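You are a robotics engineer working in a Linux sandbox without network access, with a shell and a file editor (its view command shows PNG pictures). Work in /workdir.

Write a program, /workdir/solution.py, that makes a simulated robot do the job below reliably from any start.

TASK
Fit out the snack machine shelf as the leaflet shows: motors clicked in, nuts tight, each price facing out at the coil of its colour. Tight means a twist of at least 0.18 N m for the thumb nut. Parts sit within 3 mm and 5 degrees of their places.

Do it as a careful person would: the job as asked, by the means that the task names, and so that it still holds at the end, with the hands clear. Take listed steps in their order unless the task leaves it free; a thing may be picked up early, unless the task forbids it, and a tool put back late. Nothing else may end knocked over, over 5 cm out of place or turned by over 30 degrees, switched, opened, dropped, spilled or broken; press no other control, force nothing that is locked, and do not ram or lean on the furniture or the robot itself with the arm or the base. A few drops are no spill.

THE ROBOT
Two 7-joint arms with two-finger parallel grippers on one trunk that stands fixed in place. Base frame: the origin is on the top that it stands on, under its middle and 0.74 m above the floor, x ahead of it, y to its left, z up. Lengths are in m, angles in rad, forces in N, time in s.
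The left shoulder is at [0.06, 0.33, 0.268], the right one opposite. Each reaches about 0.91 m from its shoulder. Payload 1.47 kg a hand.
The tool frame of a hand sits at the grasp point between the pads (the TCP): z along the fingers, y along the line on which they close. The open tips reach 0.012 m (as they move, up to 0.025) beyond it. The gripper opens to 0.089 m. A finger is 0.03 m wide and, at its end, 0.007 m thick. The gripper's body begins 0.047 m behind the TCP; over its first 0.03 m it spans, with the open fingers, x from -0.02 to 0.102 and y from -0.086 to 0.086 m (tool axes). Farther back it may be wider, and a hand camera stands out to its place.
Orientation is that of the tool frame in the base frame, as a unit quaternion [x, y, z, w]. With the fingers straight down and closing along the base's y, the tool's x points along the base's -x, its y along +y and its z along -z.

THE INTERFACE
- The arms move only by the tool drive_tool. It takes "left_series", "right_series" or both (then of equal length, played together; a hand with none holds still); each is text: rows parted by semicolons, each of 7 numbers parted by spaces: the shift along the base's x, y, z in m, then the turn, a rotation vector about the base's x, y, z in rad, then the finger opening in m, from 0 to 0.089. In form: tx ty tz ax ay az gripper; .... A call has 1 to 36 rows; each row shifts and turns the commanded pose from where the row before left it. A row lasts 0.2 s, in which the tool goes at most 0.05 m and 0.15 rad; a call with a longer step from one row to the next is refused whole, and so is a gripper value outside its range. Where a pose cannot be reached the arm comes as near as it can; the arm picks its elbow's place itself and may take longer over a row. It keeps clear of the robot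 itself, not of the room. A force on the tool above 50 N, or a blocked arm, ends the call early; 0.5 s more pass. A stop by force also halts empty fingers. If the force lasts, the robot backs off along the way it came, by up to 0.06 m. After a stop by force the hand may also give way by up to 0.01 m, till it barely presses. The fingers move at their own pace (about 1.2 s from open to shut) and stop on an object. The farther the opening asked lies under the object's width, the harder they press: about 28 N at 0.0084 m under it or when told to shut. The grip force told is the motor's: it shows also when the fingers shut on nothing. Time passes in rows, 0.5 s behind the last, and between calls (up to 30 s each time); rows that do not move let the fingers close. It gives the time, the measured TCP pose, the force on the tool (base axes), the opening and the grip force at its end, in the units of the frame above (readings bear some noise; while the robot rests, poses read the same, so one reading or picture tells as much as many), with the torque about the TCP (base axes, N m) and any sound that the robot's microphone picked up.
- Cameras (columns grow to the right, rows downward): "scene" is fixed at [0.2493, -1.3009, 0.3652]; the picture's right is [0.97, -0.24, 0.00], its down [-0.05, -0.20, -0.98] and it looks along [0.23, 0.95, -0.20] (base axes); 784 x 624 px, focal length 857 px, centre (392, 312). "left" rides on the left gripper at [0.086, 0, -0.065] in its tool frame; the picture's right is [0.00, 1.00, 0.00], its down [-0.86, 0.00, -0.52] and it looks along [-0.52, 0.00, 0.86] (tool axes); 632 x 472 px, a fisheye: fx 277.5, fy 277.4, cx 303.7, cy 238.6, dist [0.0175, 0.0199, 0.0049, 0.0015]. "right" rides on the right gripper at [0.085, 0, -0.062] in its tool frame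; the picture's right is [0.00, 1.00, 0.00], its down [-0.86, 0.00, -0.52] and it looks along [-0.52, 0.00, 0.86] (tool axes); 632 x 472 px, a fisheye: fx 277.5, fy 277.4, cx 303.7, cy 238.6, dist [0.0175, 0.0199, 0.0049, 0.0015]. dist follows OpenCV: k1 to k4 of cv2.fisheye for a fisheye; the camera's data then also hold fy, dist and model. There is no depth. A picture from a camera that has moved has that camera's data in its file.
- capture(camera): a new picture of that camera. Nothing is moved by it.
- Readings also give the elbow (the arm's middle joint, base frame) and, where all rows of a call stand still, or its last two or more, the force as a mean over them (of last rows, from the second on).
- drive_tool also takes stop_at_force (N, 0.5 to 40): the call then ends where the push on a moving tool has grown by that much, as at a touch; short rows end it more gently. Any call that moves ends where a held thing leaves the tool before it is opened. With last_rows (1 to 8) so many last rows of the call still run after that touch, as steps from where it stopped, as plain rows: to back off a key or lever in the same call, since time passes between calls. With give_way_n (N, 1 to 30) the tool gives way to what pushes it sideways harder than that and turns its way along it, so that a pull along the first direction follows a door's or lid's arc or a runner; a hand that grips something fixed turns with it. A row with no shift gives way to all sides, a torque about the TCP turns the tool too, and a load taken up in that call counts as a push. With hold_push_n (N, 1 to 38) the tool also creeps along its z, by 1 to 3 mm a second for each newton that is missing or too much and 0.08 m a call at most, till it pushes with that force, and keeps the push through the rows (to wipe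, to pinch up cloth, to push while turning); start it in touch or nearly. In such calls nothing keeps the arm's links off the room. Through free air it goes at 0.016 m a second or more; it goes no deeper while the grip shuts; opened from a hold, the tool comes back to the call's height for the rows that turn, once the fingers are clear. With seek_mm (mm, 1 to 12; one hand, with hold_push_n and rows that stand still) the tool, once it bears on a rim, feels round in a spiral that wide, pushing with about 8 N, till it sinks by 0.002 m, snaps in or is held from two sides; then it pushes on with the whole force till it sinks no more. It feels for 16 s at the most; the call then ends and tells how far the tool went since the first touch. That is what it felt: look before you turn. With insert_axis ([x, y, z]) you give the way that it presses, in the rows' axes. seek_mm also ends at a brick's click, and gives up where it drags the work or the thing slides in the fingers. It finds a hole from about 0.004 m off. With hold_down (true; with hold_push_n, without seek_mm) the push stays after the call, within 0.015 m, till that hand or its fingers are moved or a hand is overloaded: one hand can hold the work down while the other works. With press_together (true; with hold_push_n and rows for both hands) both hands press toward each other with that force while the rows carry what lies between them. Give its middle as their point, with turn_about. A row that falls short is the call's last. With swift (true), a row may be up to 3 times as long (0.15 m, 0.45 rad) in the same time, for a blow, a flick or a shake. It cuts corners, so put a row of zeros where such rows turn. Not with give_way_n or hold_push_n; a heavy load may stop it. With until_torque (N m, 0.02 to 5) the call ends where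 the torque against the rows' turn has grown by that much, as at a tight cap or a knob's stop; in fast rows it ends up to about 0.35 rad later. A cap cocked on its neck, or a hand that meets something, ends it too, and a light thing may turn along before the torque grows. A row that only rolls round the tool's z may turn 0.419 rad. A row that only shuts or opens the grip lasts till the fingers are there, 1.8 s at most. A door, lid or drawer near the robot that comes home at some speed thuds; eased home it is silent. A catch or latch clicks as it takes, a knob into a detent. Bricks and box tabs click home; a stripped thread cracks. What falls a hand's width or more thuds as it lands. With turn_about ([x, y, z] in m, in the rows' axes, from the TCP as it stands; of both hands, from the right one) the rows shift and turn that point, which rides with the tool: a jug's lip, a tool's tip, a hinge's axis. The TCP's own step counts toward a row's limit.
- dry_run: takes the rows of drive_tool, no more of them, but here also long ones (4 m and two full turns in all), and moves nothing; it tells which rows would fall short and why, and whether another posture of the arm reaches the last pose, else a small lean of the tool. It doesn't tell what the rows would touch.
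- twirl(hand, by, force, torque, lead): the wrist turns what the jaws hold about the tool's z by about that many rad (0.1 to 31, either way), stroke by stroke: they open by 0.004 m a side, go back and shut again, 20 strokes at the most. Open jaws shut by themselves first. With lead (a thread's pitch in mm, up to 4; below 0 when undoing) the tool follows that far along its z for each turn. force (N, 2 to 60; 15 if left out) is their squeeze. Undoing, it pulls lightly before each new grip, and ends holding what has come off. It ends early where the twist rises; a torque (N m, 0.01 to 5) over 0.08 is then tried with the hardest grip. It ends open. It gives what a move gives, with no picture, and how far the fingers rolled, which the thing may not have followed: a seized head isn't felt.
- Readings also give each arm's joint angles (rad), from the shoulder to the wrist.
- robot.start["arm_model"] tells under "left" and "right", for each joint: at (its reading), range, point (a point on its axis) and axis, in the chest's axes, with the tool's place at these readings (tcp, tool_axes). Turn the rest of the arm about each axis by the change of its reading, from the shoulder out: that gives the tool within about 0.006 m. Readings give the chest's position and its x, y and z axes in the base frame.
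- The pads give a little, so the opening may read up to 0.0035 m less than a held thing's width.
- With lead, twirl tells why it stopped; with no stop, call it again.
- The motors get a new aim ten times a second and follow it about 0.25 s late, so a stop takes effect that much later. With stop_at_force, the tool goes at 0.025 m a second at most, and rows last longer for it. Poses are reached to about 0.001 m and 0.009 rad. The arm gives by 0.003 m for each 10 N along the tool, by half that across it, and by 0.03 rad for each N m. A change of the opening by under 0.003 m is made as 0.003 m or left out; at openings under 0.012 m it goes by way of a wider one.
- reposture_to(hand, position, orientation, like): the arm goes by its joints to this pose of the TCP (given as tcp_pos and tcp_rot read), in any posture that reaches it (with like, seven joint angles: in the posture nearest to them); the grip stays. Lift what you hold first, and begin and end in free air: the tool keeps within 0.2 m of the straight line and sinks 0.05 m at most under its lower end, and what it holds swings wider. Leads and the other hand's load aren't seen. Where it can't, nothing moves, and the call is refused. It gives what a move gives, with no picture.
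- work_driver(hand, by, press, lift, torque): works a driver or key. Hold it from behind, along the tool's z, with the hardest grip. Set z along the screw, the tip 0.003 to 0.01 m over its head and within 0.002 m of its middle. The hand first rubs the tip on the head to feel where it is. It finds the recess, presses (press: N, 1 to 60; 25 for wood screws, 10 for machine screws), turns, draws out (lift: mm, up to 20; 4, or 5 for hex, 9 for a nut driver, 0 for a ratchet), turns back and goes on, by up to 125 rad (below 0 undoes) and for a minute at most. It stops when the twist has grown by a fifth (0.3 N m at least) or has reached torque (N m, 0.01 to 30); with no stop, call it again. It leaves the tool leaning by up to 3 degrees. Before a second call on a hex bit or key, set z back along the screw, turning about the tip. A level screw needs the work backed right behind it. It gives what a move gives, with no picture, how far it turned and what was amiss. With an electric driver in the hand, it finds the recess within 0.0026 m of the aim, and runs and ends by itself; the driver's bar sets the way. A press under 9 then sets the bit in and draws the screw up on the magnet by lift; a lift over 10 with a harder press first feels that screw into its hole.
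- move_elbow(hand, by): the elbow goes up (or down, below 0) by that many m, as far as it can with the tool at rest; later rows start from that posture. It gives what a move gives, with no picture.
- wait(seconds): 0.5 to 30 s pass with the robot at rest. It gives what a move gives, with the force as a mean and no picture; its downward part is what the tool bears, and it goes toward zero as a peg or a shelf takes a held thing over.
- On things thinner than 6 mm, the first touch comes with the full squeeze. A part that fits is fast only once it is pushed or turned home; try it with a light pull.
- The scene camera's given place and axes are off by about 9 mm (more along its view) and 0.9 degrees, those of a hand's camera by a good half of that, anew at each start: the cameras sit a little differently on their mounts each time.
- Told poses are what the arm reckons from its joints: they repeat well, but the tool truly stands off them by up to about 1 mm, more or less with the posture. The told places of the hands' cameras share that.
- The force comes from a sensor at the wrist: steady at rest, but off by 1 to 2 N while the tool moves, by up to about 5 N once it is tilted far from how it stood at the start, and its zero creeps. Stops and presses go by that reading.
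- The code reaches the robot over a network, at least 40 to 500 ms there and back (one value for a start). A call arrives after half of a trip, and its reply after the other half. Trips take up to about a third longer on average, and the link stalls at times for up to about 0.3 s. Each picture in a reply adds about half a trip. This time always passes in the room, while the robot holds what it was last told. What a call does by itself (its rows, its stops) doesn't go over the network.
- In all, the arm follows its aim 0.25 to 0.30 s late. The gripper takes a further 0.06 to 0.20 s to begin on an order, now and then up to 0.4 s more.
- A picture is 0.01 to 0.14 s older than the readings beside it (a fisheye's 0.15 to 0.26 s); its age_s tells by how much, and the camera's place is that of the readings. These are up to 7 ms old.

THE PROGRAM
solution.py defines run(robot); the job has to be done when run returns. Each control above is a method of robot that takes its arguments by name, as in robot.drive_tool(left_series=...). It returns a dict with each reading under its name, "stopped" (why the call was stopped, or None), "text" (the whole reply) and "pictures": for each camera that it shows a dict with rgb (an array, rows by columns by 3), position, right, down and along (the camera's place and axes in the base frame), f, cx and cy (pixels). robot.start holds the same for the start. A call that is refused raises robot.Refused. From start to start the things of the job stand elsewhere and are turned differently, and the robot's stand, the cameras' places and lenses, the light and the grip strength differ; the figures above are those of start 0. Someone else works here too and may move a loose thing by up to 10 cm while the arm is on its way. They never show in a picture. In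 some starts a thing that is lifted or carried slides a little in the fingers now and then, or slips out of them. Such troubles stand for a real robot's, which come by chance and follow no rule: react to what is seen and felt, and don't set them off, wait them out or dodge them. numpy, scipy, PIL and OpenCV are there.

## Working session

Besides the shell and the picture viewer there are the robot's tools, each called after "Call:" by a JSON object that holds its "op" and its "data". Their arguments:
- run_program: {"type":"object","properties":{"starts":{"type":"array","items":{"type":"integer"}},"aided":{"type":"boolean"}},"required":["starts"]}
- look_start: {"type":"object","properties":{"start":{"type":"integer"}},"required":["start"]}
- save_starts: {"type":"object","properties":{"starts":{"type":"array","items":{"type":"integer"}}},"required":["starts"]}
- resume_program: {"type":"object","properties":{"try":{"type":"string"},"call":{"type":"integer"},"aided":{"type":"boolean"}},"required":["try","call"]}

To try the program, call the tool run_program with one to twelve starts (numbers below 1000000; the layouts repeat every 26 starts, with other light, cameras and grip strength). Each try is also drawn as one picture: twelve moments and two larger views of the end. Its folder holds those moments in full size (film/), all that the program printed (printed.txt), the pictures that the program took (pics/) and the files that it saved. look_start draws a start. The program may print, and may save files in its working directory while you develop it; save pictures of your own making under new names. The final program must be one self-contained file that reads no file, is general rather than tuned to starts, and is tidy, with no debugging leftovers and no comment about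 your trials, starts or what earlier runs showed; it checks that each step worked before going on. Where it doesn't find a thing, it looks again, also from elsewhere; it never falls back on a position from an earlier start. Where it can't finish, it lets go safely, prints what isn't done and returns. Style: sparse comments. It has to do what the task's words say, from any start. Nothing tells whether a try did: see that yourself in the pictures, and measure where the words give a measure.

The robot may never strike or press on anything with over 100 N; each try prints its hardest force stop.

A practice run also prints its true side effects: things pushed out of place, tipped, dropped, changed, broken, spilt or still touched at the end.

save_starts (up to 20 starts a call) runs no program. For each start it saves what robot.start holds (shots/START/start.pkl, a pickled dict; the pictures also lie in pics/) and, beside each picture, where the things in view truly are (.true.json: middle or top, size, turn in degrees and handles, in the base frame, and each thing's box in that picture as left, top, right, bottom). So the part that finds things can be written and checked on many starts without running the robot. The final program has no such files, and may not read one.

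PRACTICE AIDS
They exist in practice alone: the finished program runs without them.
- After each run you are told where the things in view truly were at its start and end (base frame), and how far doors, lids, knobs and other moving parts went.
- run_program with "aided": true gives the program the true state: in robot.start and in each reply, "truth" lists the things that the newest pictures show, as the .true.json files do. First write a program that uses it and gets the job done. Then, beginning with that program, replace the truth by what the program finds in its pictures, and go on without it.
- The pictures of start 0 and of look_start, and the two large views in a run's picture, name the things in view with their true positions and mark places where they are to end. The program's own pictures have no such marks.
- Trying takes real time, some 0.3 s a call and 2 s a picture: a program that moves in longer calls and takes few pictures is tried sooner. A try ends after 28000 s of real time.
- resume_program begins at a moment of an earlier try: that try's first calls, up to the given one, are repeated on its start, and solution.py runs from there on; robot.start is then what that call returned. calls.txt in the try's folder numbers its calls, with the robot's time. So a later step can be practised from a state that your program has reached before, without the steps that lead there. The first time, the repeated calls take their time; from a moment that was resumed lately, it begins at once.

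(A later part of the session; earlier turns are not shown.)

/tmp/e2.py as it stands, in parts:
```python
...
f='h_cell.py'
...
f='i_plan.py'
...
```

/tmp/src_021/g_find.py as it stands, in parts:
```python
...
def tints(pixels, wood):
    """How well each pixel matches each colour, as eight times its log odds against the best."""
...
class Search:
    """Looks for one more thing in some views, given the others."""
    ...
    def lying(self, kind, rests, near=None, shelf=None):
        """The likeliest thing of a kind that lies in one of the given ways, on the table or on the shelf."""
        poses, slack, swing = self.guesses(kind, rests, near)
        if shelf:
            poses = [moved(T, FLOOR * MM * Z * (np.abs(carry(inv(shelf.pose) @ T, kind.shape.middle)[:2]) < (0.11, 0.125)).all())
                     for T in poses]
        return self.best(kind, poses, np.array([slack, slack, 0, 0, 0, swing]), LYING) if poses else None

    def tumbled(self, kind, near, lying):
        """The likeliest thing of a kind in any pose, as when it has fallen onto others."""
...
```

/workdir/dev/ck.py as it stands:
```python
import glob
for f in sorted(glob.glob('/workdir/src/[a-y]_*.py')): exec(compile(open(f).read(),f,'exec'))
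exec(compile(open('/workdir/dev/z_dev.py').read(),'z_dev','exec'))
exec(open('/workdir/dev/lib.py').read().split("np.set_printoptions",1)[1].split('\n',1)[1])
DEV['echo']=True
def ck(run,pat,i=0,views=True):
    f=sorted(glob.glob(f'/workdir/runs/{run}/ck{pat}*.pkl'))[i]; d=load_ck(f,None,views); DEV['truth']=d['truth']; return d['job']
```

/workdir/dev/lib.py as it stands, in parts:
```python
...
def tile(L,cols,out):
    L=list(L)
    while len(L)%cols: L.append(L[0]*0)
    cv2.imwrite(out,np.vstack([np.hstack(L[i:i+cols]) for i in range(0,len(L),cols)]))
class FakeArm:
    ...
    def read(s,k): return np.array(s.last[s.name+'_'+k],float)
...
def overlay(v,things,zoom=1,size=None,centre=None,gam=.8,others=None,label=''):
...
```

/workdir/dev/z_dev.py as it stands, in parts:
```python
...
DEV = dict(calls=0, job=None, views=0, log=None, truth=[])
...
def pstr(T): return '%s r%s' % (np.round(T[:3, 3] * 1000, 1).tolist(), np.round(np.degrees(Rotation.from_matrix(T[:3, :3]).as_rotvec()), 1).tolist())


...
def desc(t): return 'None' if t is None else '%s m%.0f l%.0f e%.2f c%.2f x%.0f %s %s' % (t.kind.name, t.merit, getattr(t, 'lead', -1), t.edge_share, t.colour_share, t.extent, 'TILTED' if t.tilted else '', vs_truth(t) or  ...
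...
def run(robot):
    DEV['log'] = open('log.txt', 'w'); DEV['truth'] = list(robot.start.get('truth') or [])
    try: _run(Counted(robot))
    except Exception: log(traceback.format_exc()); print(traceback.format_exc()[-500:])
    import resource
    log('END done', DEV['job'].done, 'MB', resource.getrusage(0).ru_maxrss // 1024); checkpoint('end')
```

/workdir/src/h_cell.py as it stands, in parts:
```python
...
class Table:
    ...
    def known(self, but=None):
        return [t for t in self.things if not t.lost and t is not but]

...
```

View /workdir/v/a.png

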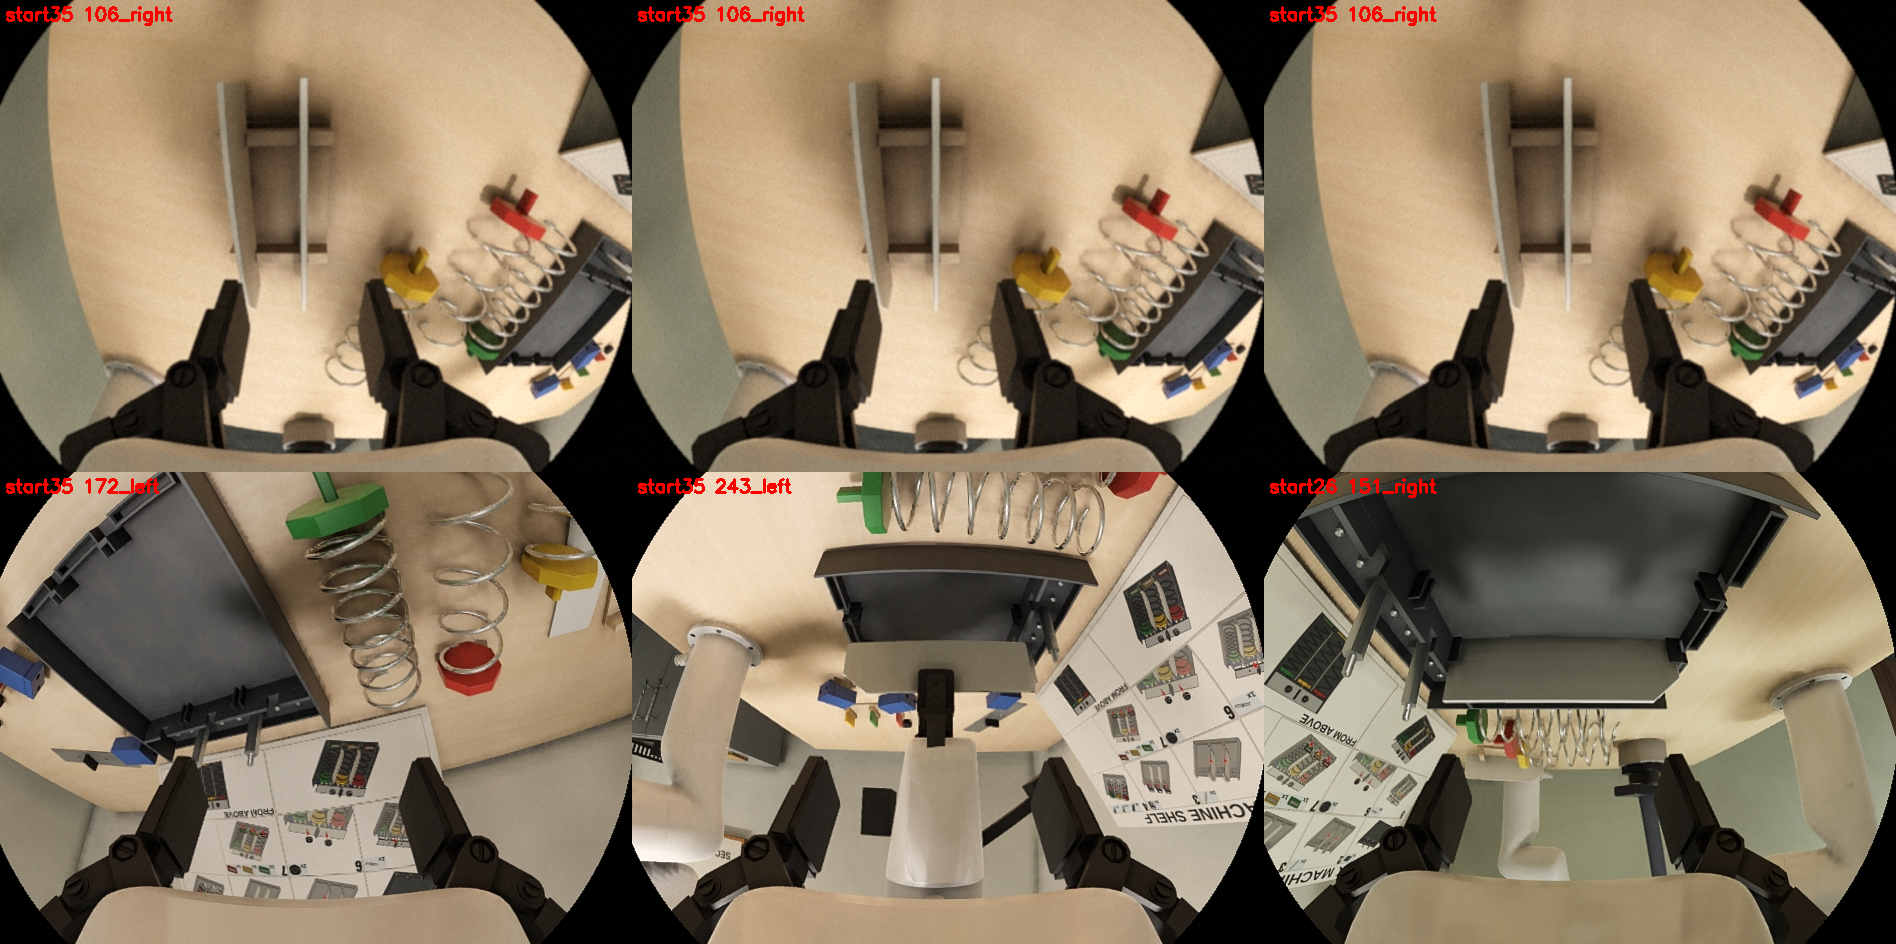

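```bash
cd /workdir && cat > dev/tile.py <<'E'
import sys,cv2,numpy as np,glob,pickle
t=[]
for a in sys.argv[1:]:
    if ':' in a: run,a=a.split(':')
    fs=sorted(glob.glob(f'/workdir/runs/{run}/v[0-9]*.pkl'),key=lambda f:abs(int(f[-8:-4])-int(a)))
    im=cv2.imdecode(pickle.load(open(fs[0],'rb'))['png'],1)[...,::-1].copy(); cv2.putText(im,run[-7:]+' '+fs[0][-8:-4],(5,20),0,.6,(0,0,255),2); t.append(im)
n=3 if len(t)>4 else 2
while len(t)%n: t.append(t[0]*0)
cv2.imwrite('/workdir/v/a.png',np.vstack([np.hstack(t[i:i+n]) for i in range(0,len(t),n)]))
E
awk '/FORCED DROP red/{f=1} f' runs/022_start35/log.txt | grep "search\|FORCED" | head -5 | cut -c1-150; python3 dev/tile.py 022_start35:100 104 111 172 238 022_start26:153
```

```text
230 t629 c319 FORCED DROP red price tag
239 t641 c320 search red price tag m354 l270 e0.62 c0.78 x279  ERR [1.0, 1.0, -2.0] yaw-2 tilt 90/90
242 t645 c321 search red price tag m367 l234 e0.64 c0.79 x279  ERR [1.0, 1.0, -2.0] yaw-0 tilt 90/90
245 t650 c322 search red price tag m375 l239 e0.66 c0.80 x281  ERR [1.0, 1.0, -2.0] yaw-2 tilt 90/90
248 t654 c324 search red price tag m371 l237 e0.64 c0.80 x281  ERR [1.0, 1.0, -2.0] yaw-1 tilt 90/90
```

View /workdir/v/a.png

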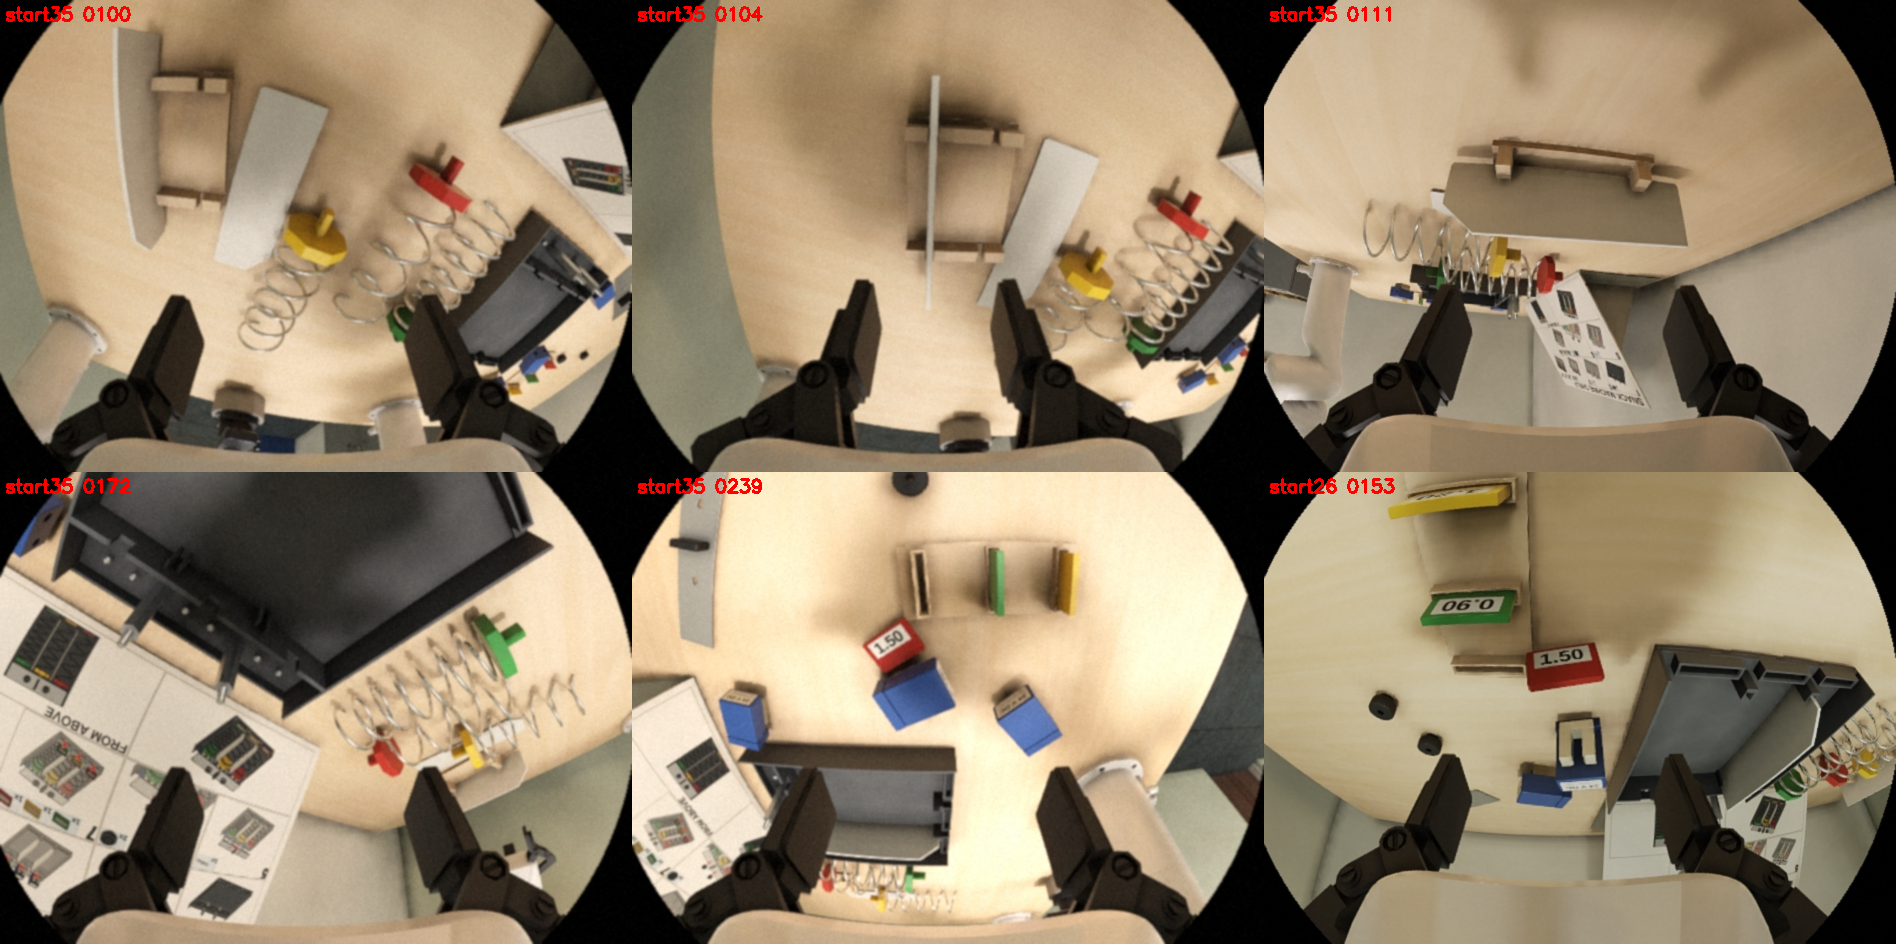

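```bash
cd /workdir && cat src/f_view.py | sed -n 68,235p; grep -n "^def " dev/lib.py
```

```text
class View:
    def __init__(self, camera, picture, arm, other_hand):
        self.camera, self.arm, self.opening, self.other_hand = camera, arm, float(arm.read('opening')), other_hand
        told = frame(Rotation.from_matrix(np.c_[picture['right'], picture['down'], picture['along']]).as_matrix(),
                     picture['position']) @ inv(MOUNT)
        self.told = arm.pose @ twist(untwist(inv(arm.pose) @ told) * (0.3, 0.3, 0.3, 0.7, 0.7, 0.7))
        self.error, self.layers, self.tints, self.edges = np.zeros(6), {}, None, None
        self.image = cv2.GaussianBlur(picture['rgb'], (0, 0), 0.6)

    @property
    def tool(self):
        return self.told @ twist(self.error)

    @property
    def pose(self):
        return self.tool @ self.camera.mount

    def origin(self, holder):
        """The base frame, or the tool frame of a holding arm, in the camera's frame."""
        if holder is self.arm:
            return inv(self.camera.mount)
        return inv(self.pose) if holder is None else inv(self.pose) @ holder.pose

    def seen(self, thing):
        return self.origin(thing.arm) @ thing.pose

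    @staticmethod
    def weight(kind, T):
        """Keeps a near view from drowning the others."""
        return norm(T[..., :3, :3] @ kind.mark + T[..., :3, 3]) / 0.3

    def scenery(self, things, hand=True):
        """Depth and colour of what is known to be in the picture, the hands included."""
        camera = self.camera
        depth, colour = np.full(len(camera.rays), 9.0, np.float32), np.full(len(camera.rays), WOOD, np.uint8)
        for thing in [*things, self.other_hand]:
            T = self.seen(thing)
            if thing not in self.layers or np.abs(self.layers[thing][0] - T).max() > 0.0015:
                self.layers[thing] = T, camera.cast(thing.kind.shape.solids, T)
            cells, depths, colours = self.layers[thing][1]
            front = depths < depth[cells]
            depth[cells[front]], colour[cells[front]] = depths[front], colours[front]
        if hand:
            cells, depths = camera.hand(self.opening)
            front = depths < depth[cells]
            depth[cells[front]], colour[cells[front]] = depths[front], UNSEEN
        depth[camera.rim], colour[camera.rim] = 0, UNSEEN
        return depth, colour

    def edges_near(self, pixels, along, reach):
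        """The offset across each edge to the best step in the picture, and how clear that step is."""
        across = np.c_[-along[:, 1], along[:, 0]]
        steps = np.arange(-reach - 1, reach + 1.01, 0.5)
        profile = 0
        for slide in (-1.2, 0, 1.2):
            grid = ((pixels + slide * along)[:, None] + steps[:, None] * across[:, None]).astype(np.float32)
            profile = profile + cv2.remap(self.image, grid, None, cv2.INTER_CUBIC).astype(np.float32) / 3
        slope, steps = norm(profile[:, 2:] - profile[:, :-2]), steps[1:-1]
        peak = (slope[:, 1:-1] >= slope[:, 2:]) & (slope[:, 1:-1] > slope[:, :-2])
        merit = np.where(peak, np.sqrt(slope[:, 1:-1]) * np.exp(-0.5 * (steps[1:-1] / (0.8 * reach)) ** 2), 0)
        best, rows = merit.argmax(1) + 1, np.arange(len(pixels))
        a, b, c = slope[rows, best - 1], slope[rows, best], slope[rows, best + 1]
        clear = np.clip((b - 4) / 14, 0, 1) * peak.any(1)
        return across, np.where(clear > 0, steps[best] + 0.25 * (a - c) / np.minimum(a - 2 * b + c, -1e-6), 0), clear


# ---------------------------------------------------------------- fitting shapes to edges

LYING = np.array([0.02, 0.02, 1e-5, 1e-4, 1e-4, 0.3])
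FREE = np.array([0.02, 0.02, 0.02, 0.3, 0.3, 0.3])
WOBBLE = np.array([2e-4, 2e-4, 2e-4, 7e-4, 7e-4, 7e-4])
MOUNTING = np.array([0.01, 0.01, 0.015, 0.015, 0.015, 0.015])


def outline(view, shape, T, depth):
    """Visible edge points of a shape at T in the camera's frame: points, tangents and which lie on its outline."""
    eye = inv(T)[:3, 3]
    facing = (np.einsum('nkd,nd->nk', shape.sides, unit(eye - shape.points)) > 0.02).sum(1)
    pick = np.where(shape.sharp, facing > 0, facing == 1)
    points, tangents, outer = shape.points[pick], shape.tangents[pick], facing[pick] == 1
    if len(shape.wire):
        runs = shape.wire_runs
        aside = np.cross(runs, unit(eye - shape.wire))
        pick = norm(aside) > 0.5
        points = np.vstack([points] + [shape.wire[pick] + s * shape.wire_radius * unit(aside[pick]) for s in (1, -1)])
        tangents, outer = np.vstack([tangents, runs[pick], runs[pick]]), np.r_[outer, np.ones(2 * pick.sum(), bool)]
    P = carry(T, points)
    pick = np.flatnonzero(norm(P) < depth[view.camera.cells(view.camera.project(P))] + 0.004)
    pick = pick[~shape.hides(eye, points[pick])]
    return points[pick], tangents[pick], outer[pick]


class Sighting:
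    """A thing's edges in one view, as far as they lie before the depth of everything else."""

    def __init__(self, thing, view, depth):
        self.thing, self.view = thing, view
        self.depth = cv2.erode(depth.reshape(view.camera.grid_shape), np.ones((3, 3), np.uint8)).ravel()
        self.chosen, self.slack = None, 0.02 if thing.kind is SHELF else 0.004

    def measure(self, reach):
        T, camera = self.view.seen(self.thing), self.view.camera
        if self.chosen is None or np.abs(self.chosen[0] - T)[:3].max() > self.slack:
            self.chosen = T, outline(self.view, self.thing.kind.shape, T, self.depth)
        self.points, tangents, self.outer = self.chosen[1]
        if not len(self.points):
            return False
        self.P = carry(T, self.points)
        pixels = camera.project(self.P)
        run = (camera.project(self.P + 1e-4 * tangents @ T[:3, :3].T) - pixels) / 1e-4
        across, self.offset, self.clear = self.view.edges_near(pixels, unit(run), reach)
        self.length = norm(run) * self.thing.kind.shape.step
        self.pull = np.stack([((camera.project(self.P + 1e-5 * e) - pixels) * across).sum(1) / 1e-5 for e in (X, Y, Z)], 1)
        return True

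    def support(self):
        """Edge length in pixels that the picture bears out, and the length there is."""
        if not self.measure(1.5):
            return 0.0, 0.0
        length = self.length * np.where(self.outer, 1.0, 0.4)
        return (length * np.minimum(2 * self.clear, 1) * np.exp(-(self.offset / 0.9) ** 2)).sum(), length.sum()


def sight(thing, view, things):
    return Sighting(thing, view, view.scenery([t for t in things if t is not thing])[0])


def fit(sightings, freedom, reaches, views=(), cameras=()):
    """Moves the things in freedom, each within its spread, and the given views and cameras until the edges meet."""
    keys = [*freedom, *views, *cameras]
    blocks = {key: slice(6 * i, 6 * i + 6) for i, key in enumerate(keys)}
    prior = np.concatenate([*freedom.values()] + [WOBBLE] * len(views) + [MOUNTING] * len(cameras)) ** -2.0
    state = np.concatenate([np.zeros(6 * len(freedom))] + [gear.error for gear in keys[len(freedom):]])
    for reach in reaches:
        terms = []
        for s in sightings:
            if not s.measure(reach):
                continue
            view, thing, parts = s.view, s.thing, {}
            if thing in freedom:
                pull = s.pull @ (view.seen(thing) @ inv(thing.pose))[:3, :3]
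                parts[thing] = np.c_[pull, np.cross(carry(thing.pose, s.points) - thing.middle, pull)]
            if view in views and thing.arm is not view.arm:
                pull = s.pull @ view.camera.mount[:3, :3].T
                parts[view] = -np.c_[pull, np.cross(carry(view.camera.mount, s.P), pull)]
            if view.camera in cameras:
                parts[view.camera] = -np.c_[s.pull, np.cross(s.P, s.pull)]
            if parts:
                terms.append((np.r_[tuple(blocks[k] for k in parts)], np.hstack(list(parts.values())),
                              s.offset, s.clear * np.minimum(s.length / 3, 1)))
        step = np.zeros(len(state))
        for k in range(5):
            normal, target = np.diag(prior), -prior * state
            for columns, J, offset, weight in terms:
                weighted = J.T * weight / (1 + ((offset - J @ step[columns]) / max(0.5, 0.7 * reach * 0.7 ** k)) ** 2) ** 2
                normal[np.ix_(columns, columns)] += weighted @ J
                target[columns] += weighted @ offset
            step = np.linalg.solve(normal, target)
        state += step
        for t in freedom:
            t.pose = shift(*t.middle) @ twist(step[blocks[t]]) @ shift(*-t.middle) @ t.pose
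        for gear in keys[len(freedom):]:
            gear.error = state[blocks[gear]].copy()


def finger_sighting(view):
4:def tile(L,cols,out):
13:def true_thing(t):
25:def load_survey(f):
36:def overlay(v,things,zoom=1,size=None,centre=None,gam=.8,others=None,label=''):
46:def load_fitted(f):
```

```bash
cd /workdir && sed -n 1,45p dev/lib.py; cat > dev/t20.py <<'E'
exec(open('/workdir/dev/ck.py').read())
DEV['echo']=False
job=ck(sys.argv[1],sys.argv[2]+'_snap'); tb=job.table
th=[t for t in tb.parts if t.lost][0]; kind=th.kind; near=th.middle; print(near,len(tb.views))
s=Search(tb.views,tb.known(),tb.sides); out=[]
def show(n,t):
    print(n,desc(t),t and pstr(t.pose))
    if t: out.append(overlay(tb.views[-1],[t],label=n))
show('lying',s.lying(kind,kind.rests,near,tb.shelf))
for i,r in enumerate(kind.rests): show('rest%d'%i,s.lying(kind,[r],near,tb.shelf))
show('tumbled',s.tumbled(kind,near,None))
v=tb.views[-1]; im=np.array([[0,0,0],[60,60,60],[20,20,20],[0,0,255],[255,0,0],[255,255,255],[0,255,255],[255,128,0],[128,0,255],[0,200,200],[0,255,0]],np.uint8)[v.tints.argmax(1)].reshape(*v.camera.grid_shape,3)
out.append(cv2.resize(im,out[0].shape[1::-1])); tile(out,3,'/workdir/v/a.png')
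E
OMP_NUM_THREADS=1 python3 dev/t20.py 022_start35 0100
```

```text
import glob,pickle,sys,time,json,os
for f in sorted(glob.glob('/workdir/src/[a-y]_*.py')): exec(compile(open(f).read(),f,'exec'))
np.set_printoptions(suppress=True,precision=3,linewidth=200)
def tile(L,cols,out):
    L=list(L)
    while len(L)%cols: L.append(L[0]*0)
    cv2.imwrite(out,np.vstack([np.hstack(L[i:i+cols]) for i in range(0,len(L),cols)]))
class FakeArm:
    def __init__(s,name): s.name=name; s.load=None
    def set(s,last): s.last=last; s.pose=frame(Rotation.from_quat(last[s.name+'_tcp_rot']).as_matrix(),last[s.name+'_tcp_pos']); return s
    def read(s,k): return np.array(s.last[s.name+'_'+k],float)
CN={v:k for k,v in NAMES.items()}
def true_thing(t):
    n=t['name']; T=planar(*t['centre'][:2],np.radians(t['yaw'])); z=t['foot_top_z'][0]
    if 'shelf' in n: return Thing(SHELF,T)
    if n=='leaflet': return Thing(LEAFLET,T)
    if 'rack' in n: return Thing(RACK,T)
    if 'holder' in n: return Thing(HOLDER,T)
    if 'divider' in n: return Thing(DIVIDER,T@shift(0,0,z))
    if 'tag' in n: return Thing(TAGS[CN[n.split()[0]]],T@shift(0,0,z))
    if 'snack coil' in n: return Thing(COILS[CN[n.split()[0]]],T@shift(0,.069,max(z,0)))
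    if 'cover' in n: return Thing(COVER,T@shift(0,0,z))
    if 'nut' in n: return Thing(NUT,T@shift(0,0,z))
    if 'motor' in n: return Thing(MOTOR,T@shift(0,.0075,z) if t['tilt']<45 else T@shift(0,.0285,.027)@turn(X,np.pi/2))
def load_survey(f):
    D=pickle.load(open(f,'rb')); arms={h:FakeArm(h) for h in('left','right')}; cams={}; views=[]
    for x in D['shots']:
        h=x['hand']
        if h not in cams: cams[h]=Camera(x['pic'])
        v=View(cams[h],x['pic'],arms[h].set(x['last']),Thing(hand_kind(89),shift(0,0,5))); v.name=h[0]+x['name']; views.append(v)
    things=[]
    for t in D['truth']:
        a=true_thing(t)
        if not any(b.kind is a.kind and norm(b.middle-a.middle)<.01 for b in things): things.append(a)
    return cams,views,things,D
def overlay(v,things,zoom=1,size=None,centre=None,gam=.8,others=None,label=''):
    size=size or(632,472); c=np.array((304,238) if centre is None else v.camera.project(carry(inv(v.pose),centre)) if len(centre)==3 else centre)
    M=np.array([[-zoom,0,size[0]/2+zoom*c[0]],[0,-zoom,size[1]/2+zoom*c[1]]],float)
    im=cv2.warpAffine(v.image[...,::-1],M,size,flags=cv2.INTER_CUBIC); im=(255*(im/255.)**gam).astype('u1')
    for t in things:
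        T=v.seen(t); p=outline(v,t.kind.shape,T,v.scenery([o for o in(others or things) if o is not t and o.kind.name!='fingers'],t.kind.name!='fingers')[0])[0]
        for u in v.camera.project(carry(T,p))@M[:,:2].T+M[:,2]: cv2.circle(im,(int(u[0]*16),int(u[1]*16)),9 if zoom<2 else 12,(255,0,255),-1,cv2.LINE_AA,4)
    cv2.putText(im,getattr(v,'name','')+' '+label,(4,16),0,.5,(255,255,0),2)
    return im
SURVEYS=sorted(glob.glob('/workdir/runs/015*/survey.pkl'),key=lambda f:int(f.split('start')[1].split('/')[0]))+['/workdir/runs/014_start1/survey.pkl','/workdir/runs/014_start18/survey.pkl']
[0.44 0.06 0.11] 1
lying divider m285 l17 e0.42 c0.34 x379  ERR [3.0, -224.0, -80.0] yaw-17 tilt 180/0 [444.9, -164.4, 56.0] r[-124.6, 129.9, -0.0]
rest0 divider m323 l18 e0.50 c0.35 x379  ERR [3.0, -223.0, -80.0] yaw-15 tilt 180/0 [445.0, -163.3, 56.0] r[127.3, -127.2, 0.0]
rest1 divider m154 l24 e0.77 c-0.03 x377  ERR [-1.0, 0.0, -0.0] yaw-67 tilt 90/90 [425.4, 110.0, 2.0] r[67.9, 70.1, -67.9]
rest2 divider m150 l25 e0.76 c-0.03 x377  ERR [-1.0, 0.0, -0.0] yaw131 tilt 90/90 [425.4, 110.0, 2.0] r[67.9, 70.1, -67.9]
tumbled divider m410 l69 e0.61 c0.69 x357 TILTED ERR [1.0, -221.0, -66.0] yaw163 tilt 151/0 [445.4, -147.4, 66.1] r[115.7, 109.6, -32.1]
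```

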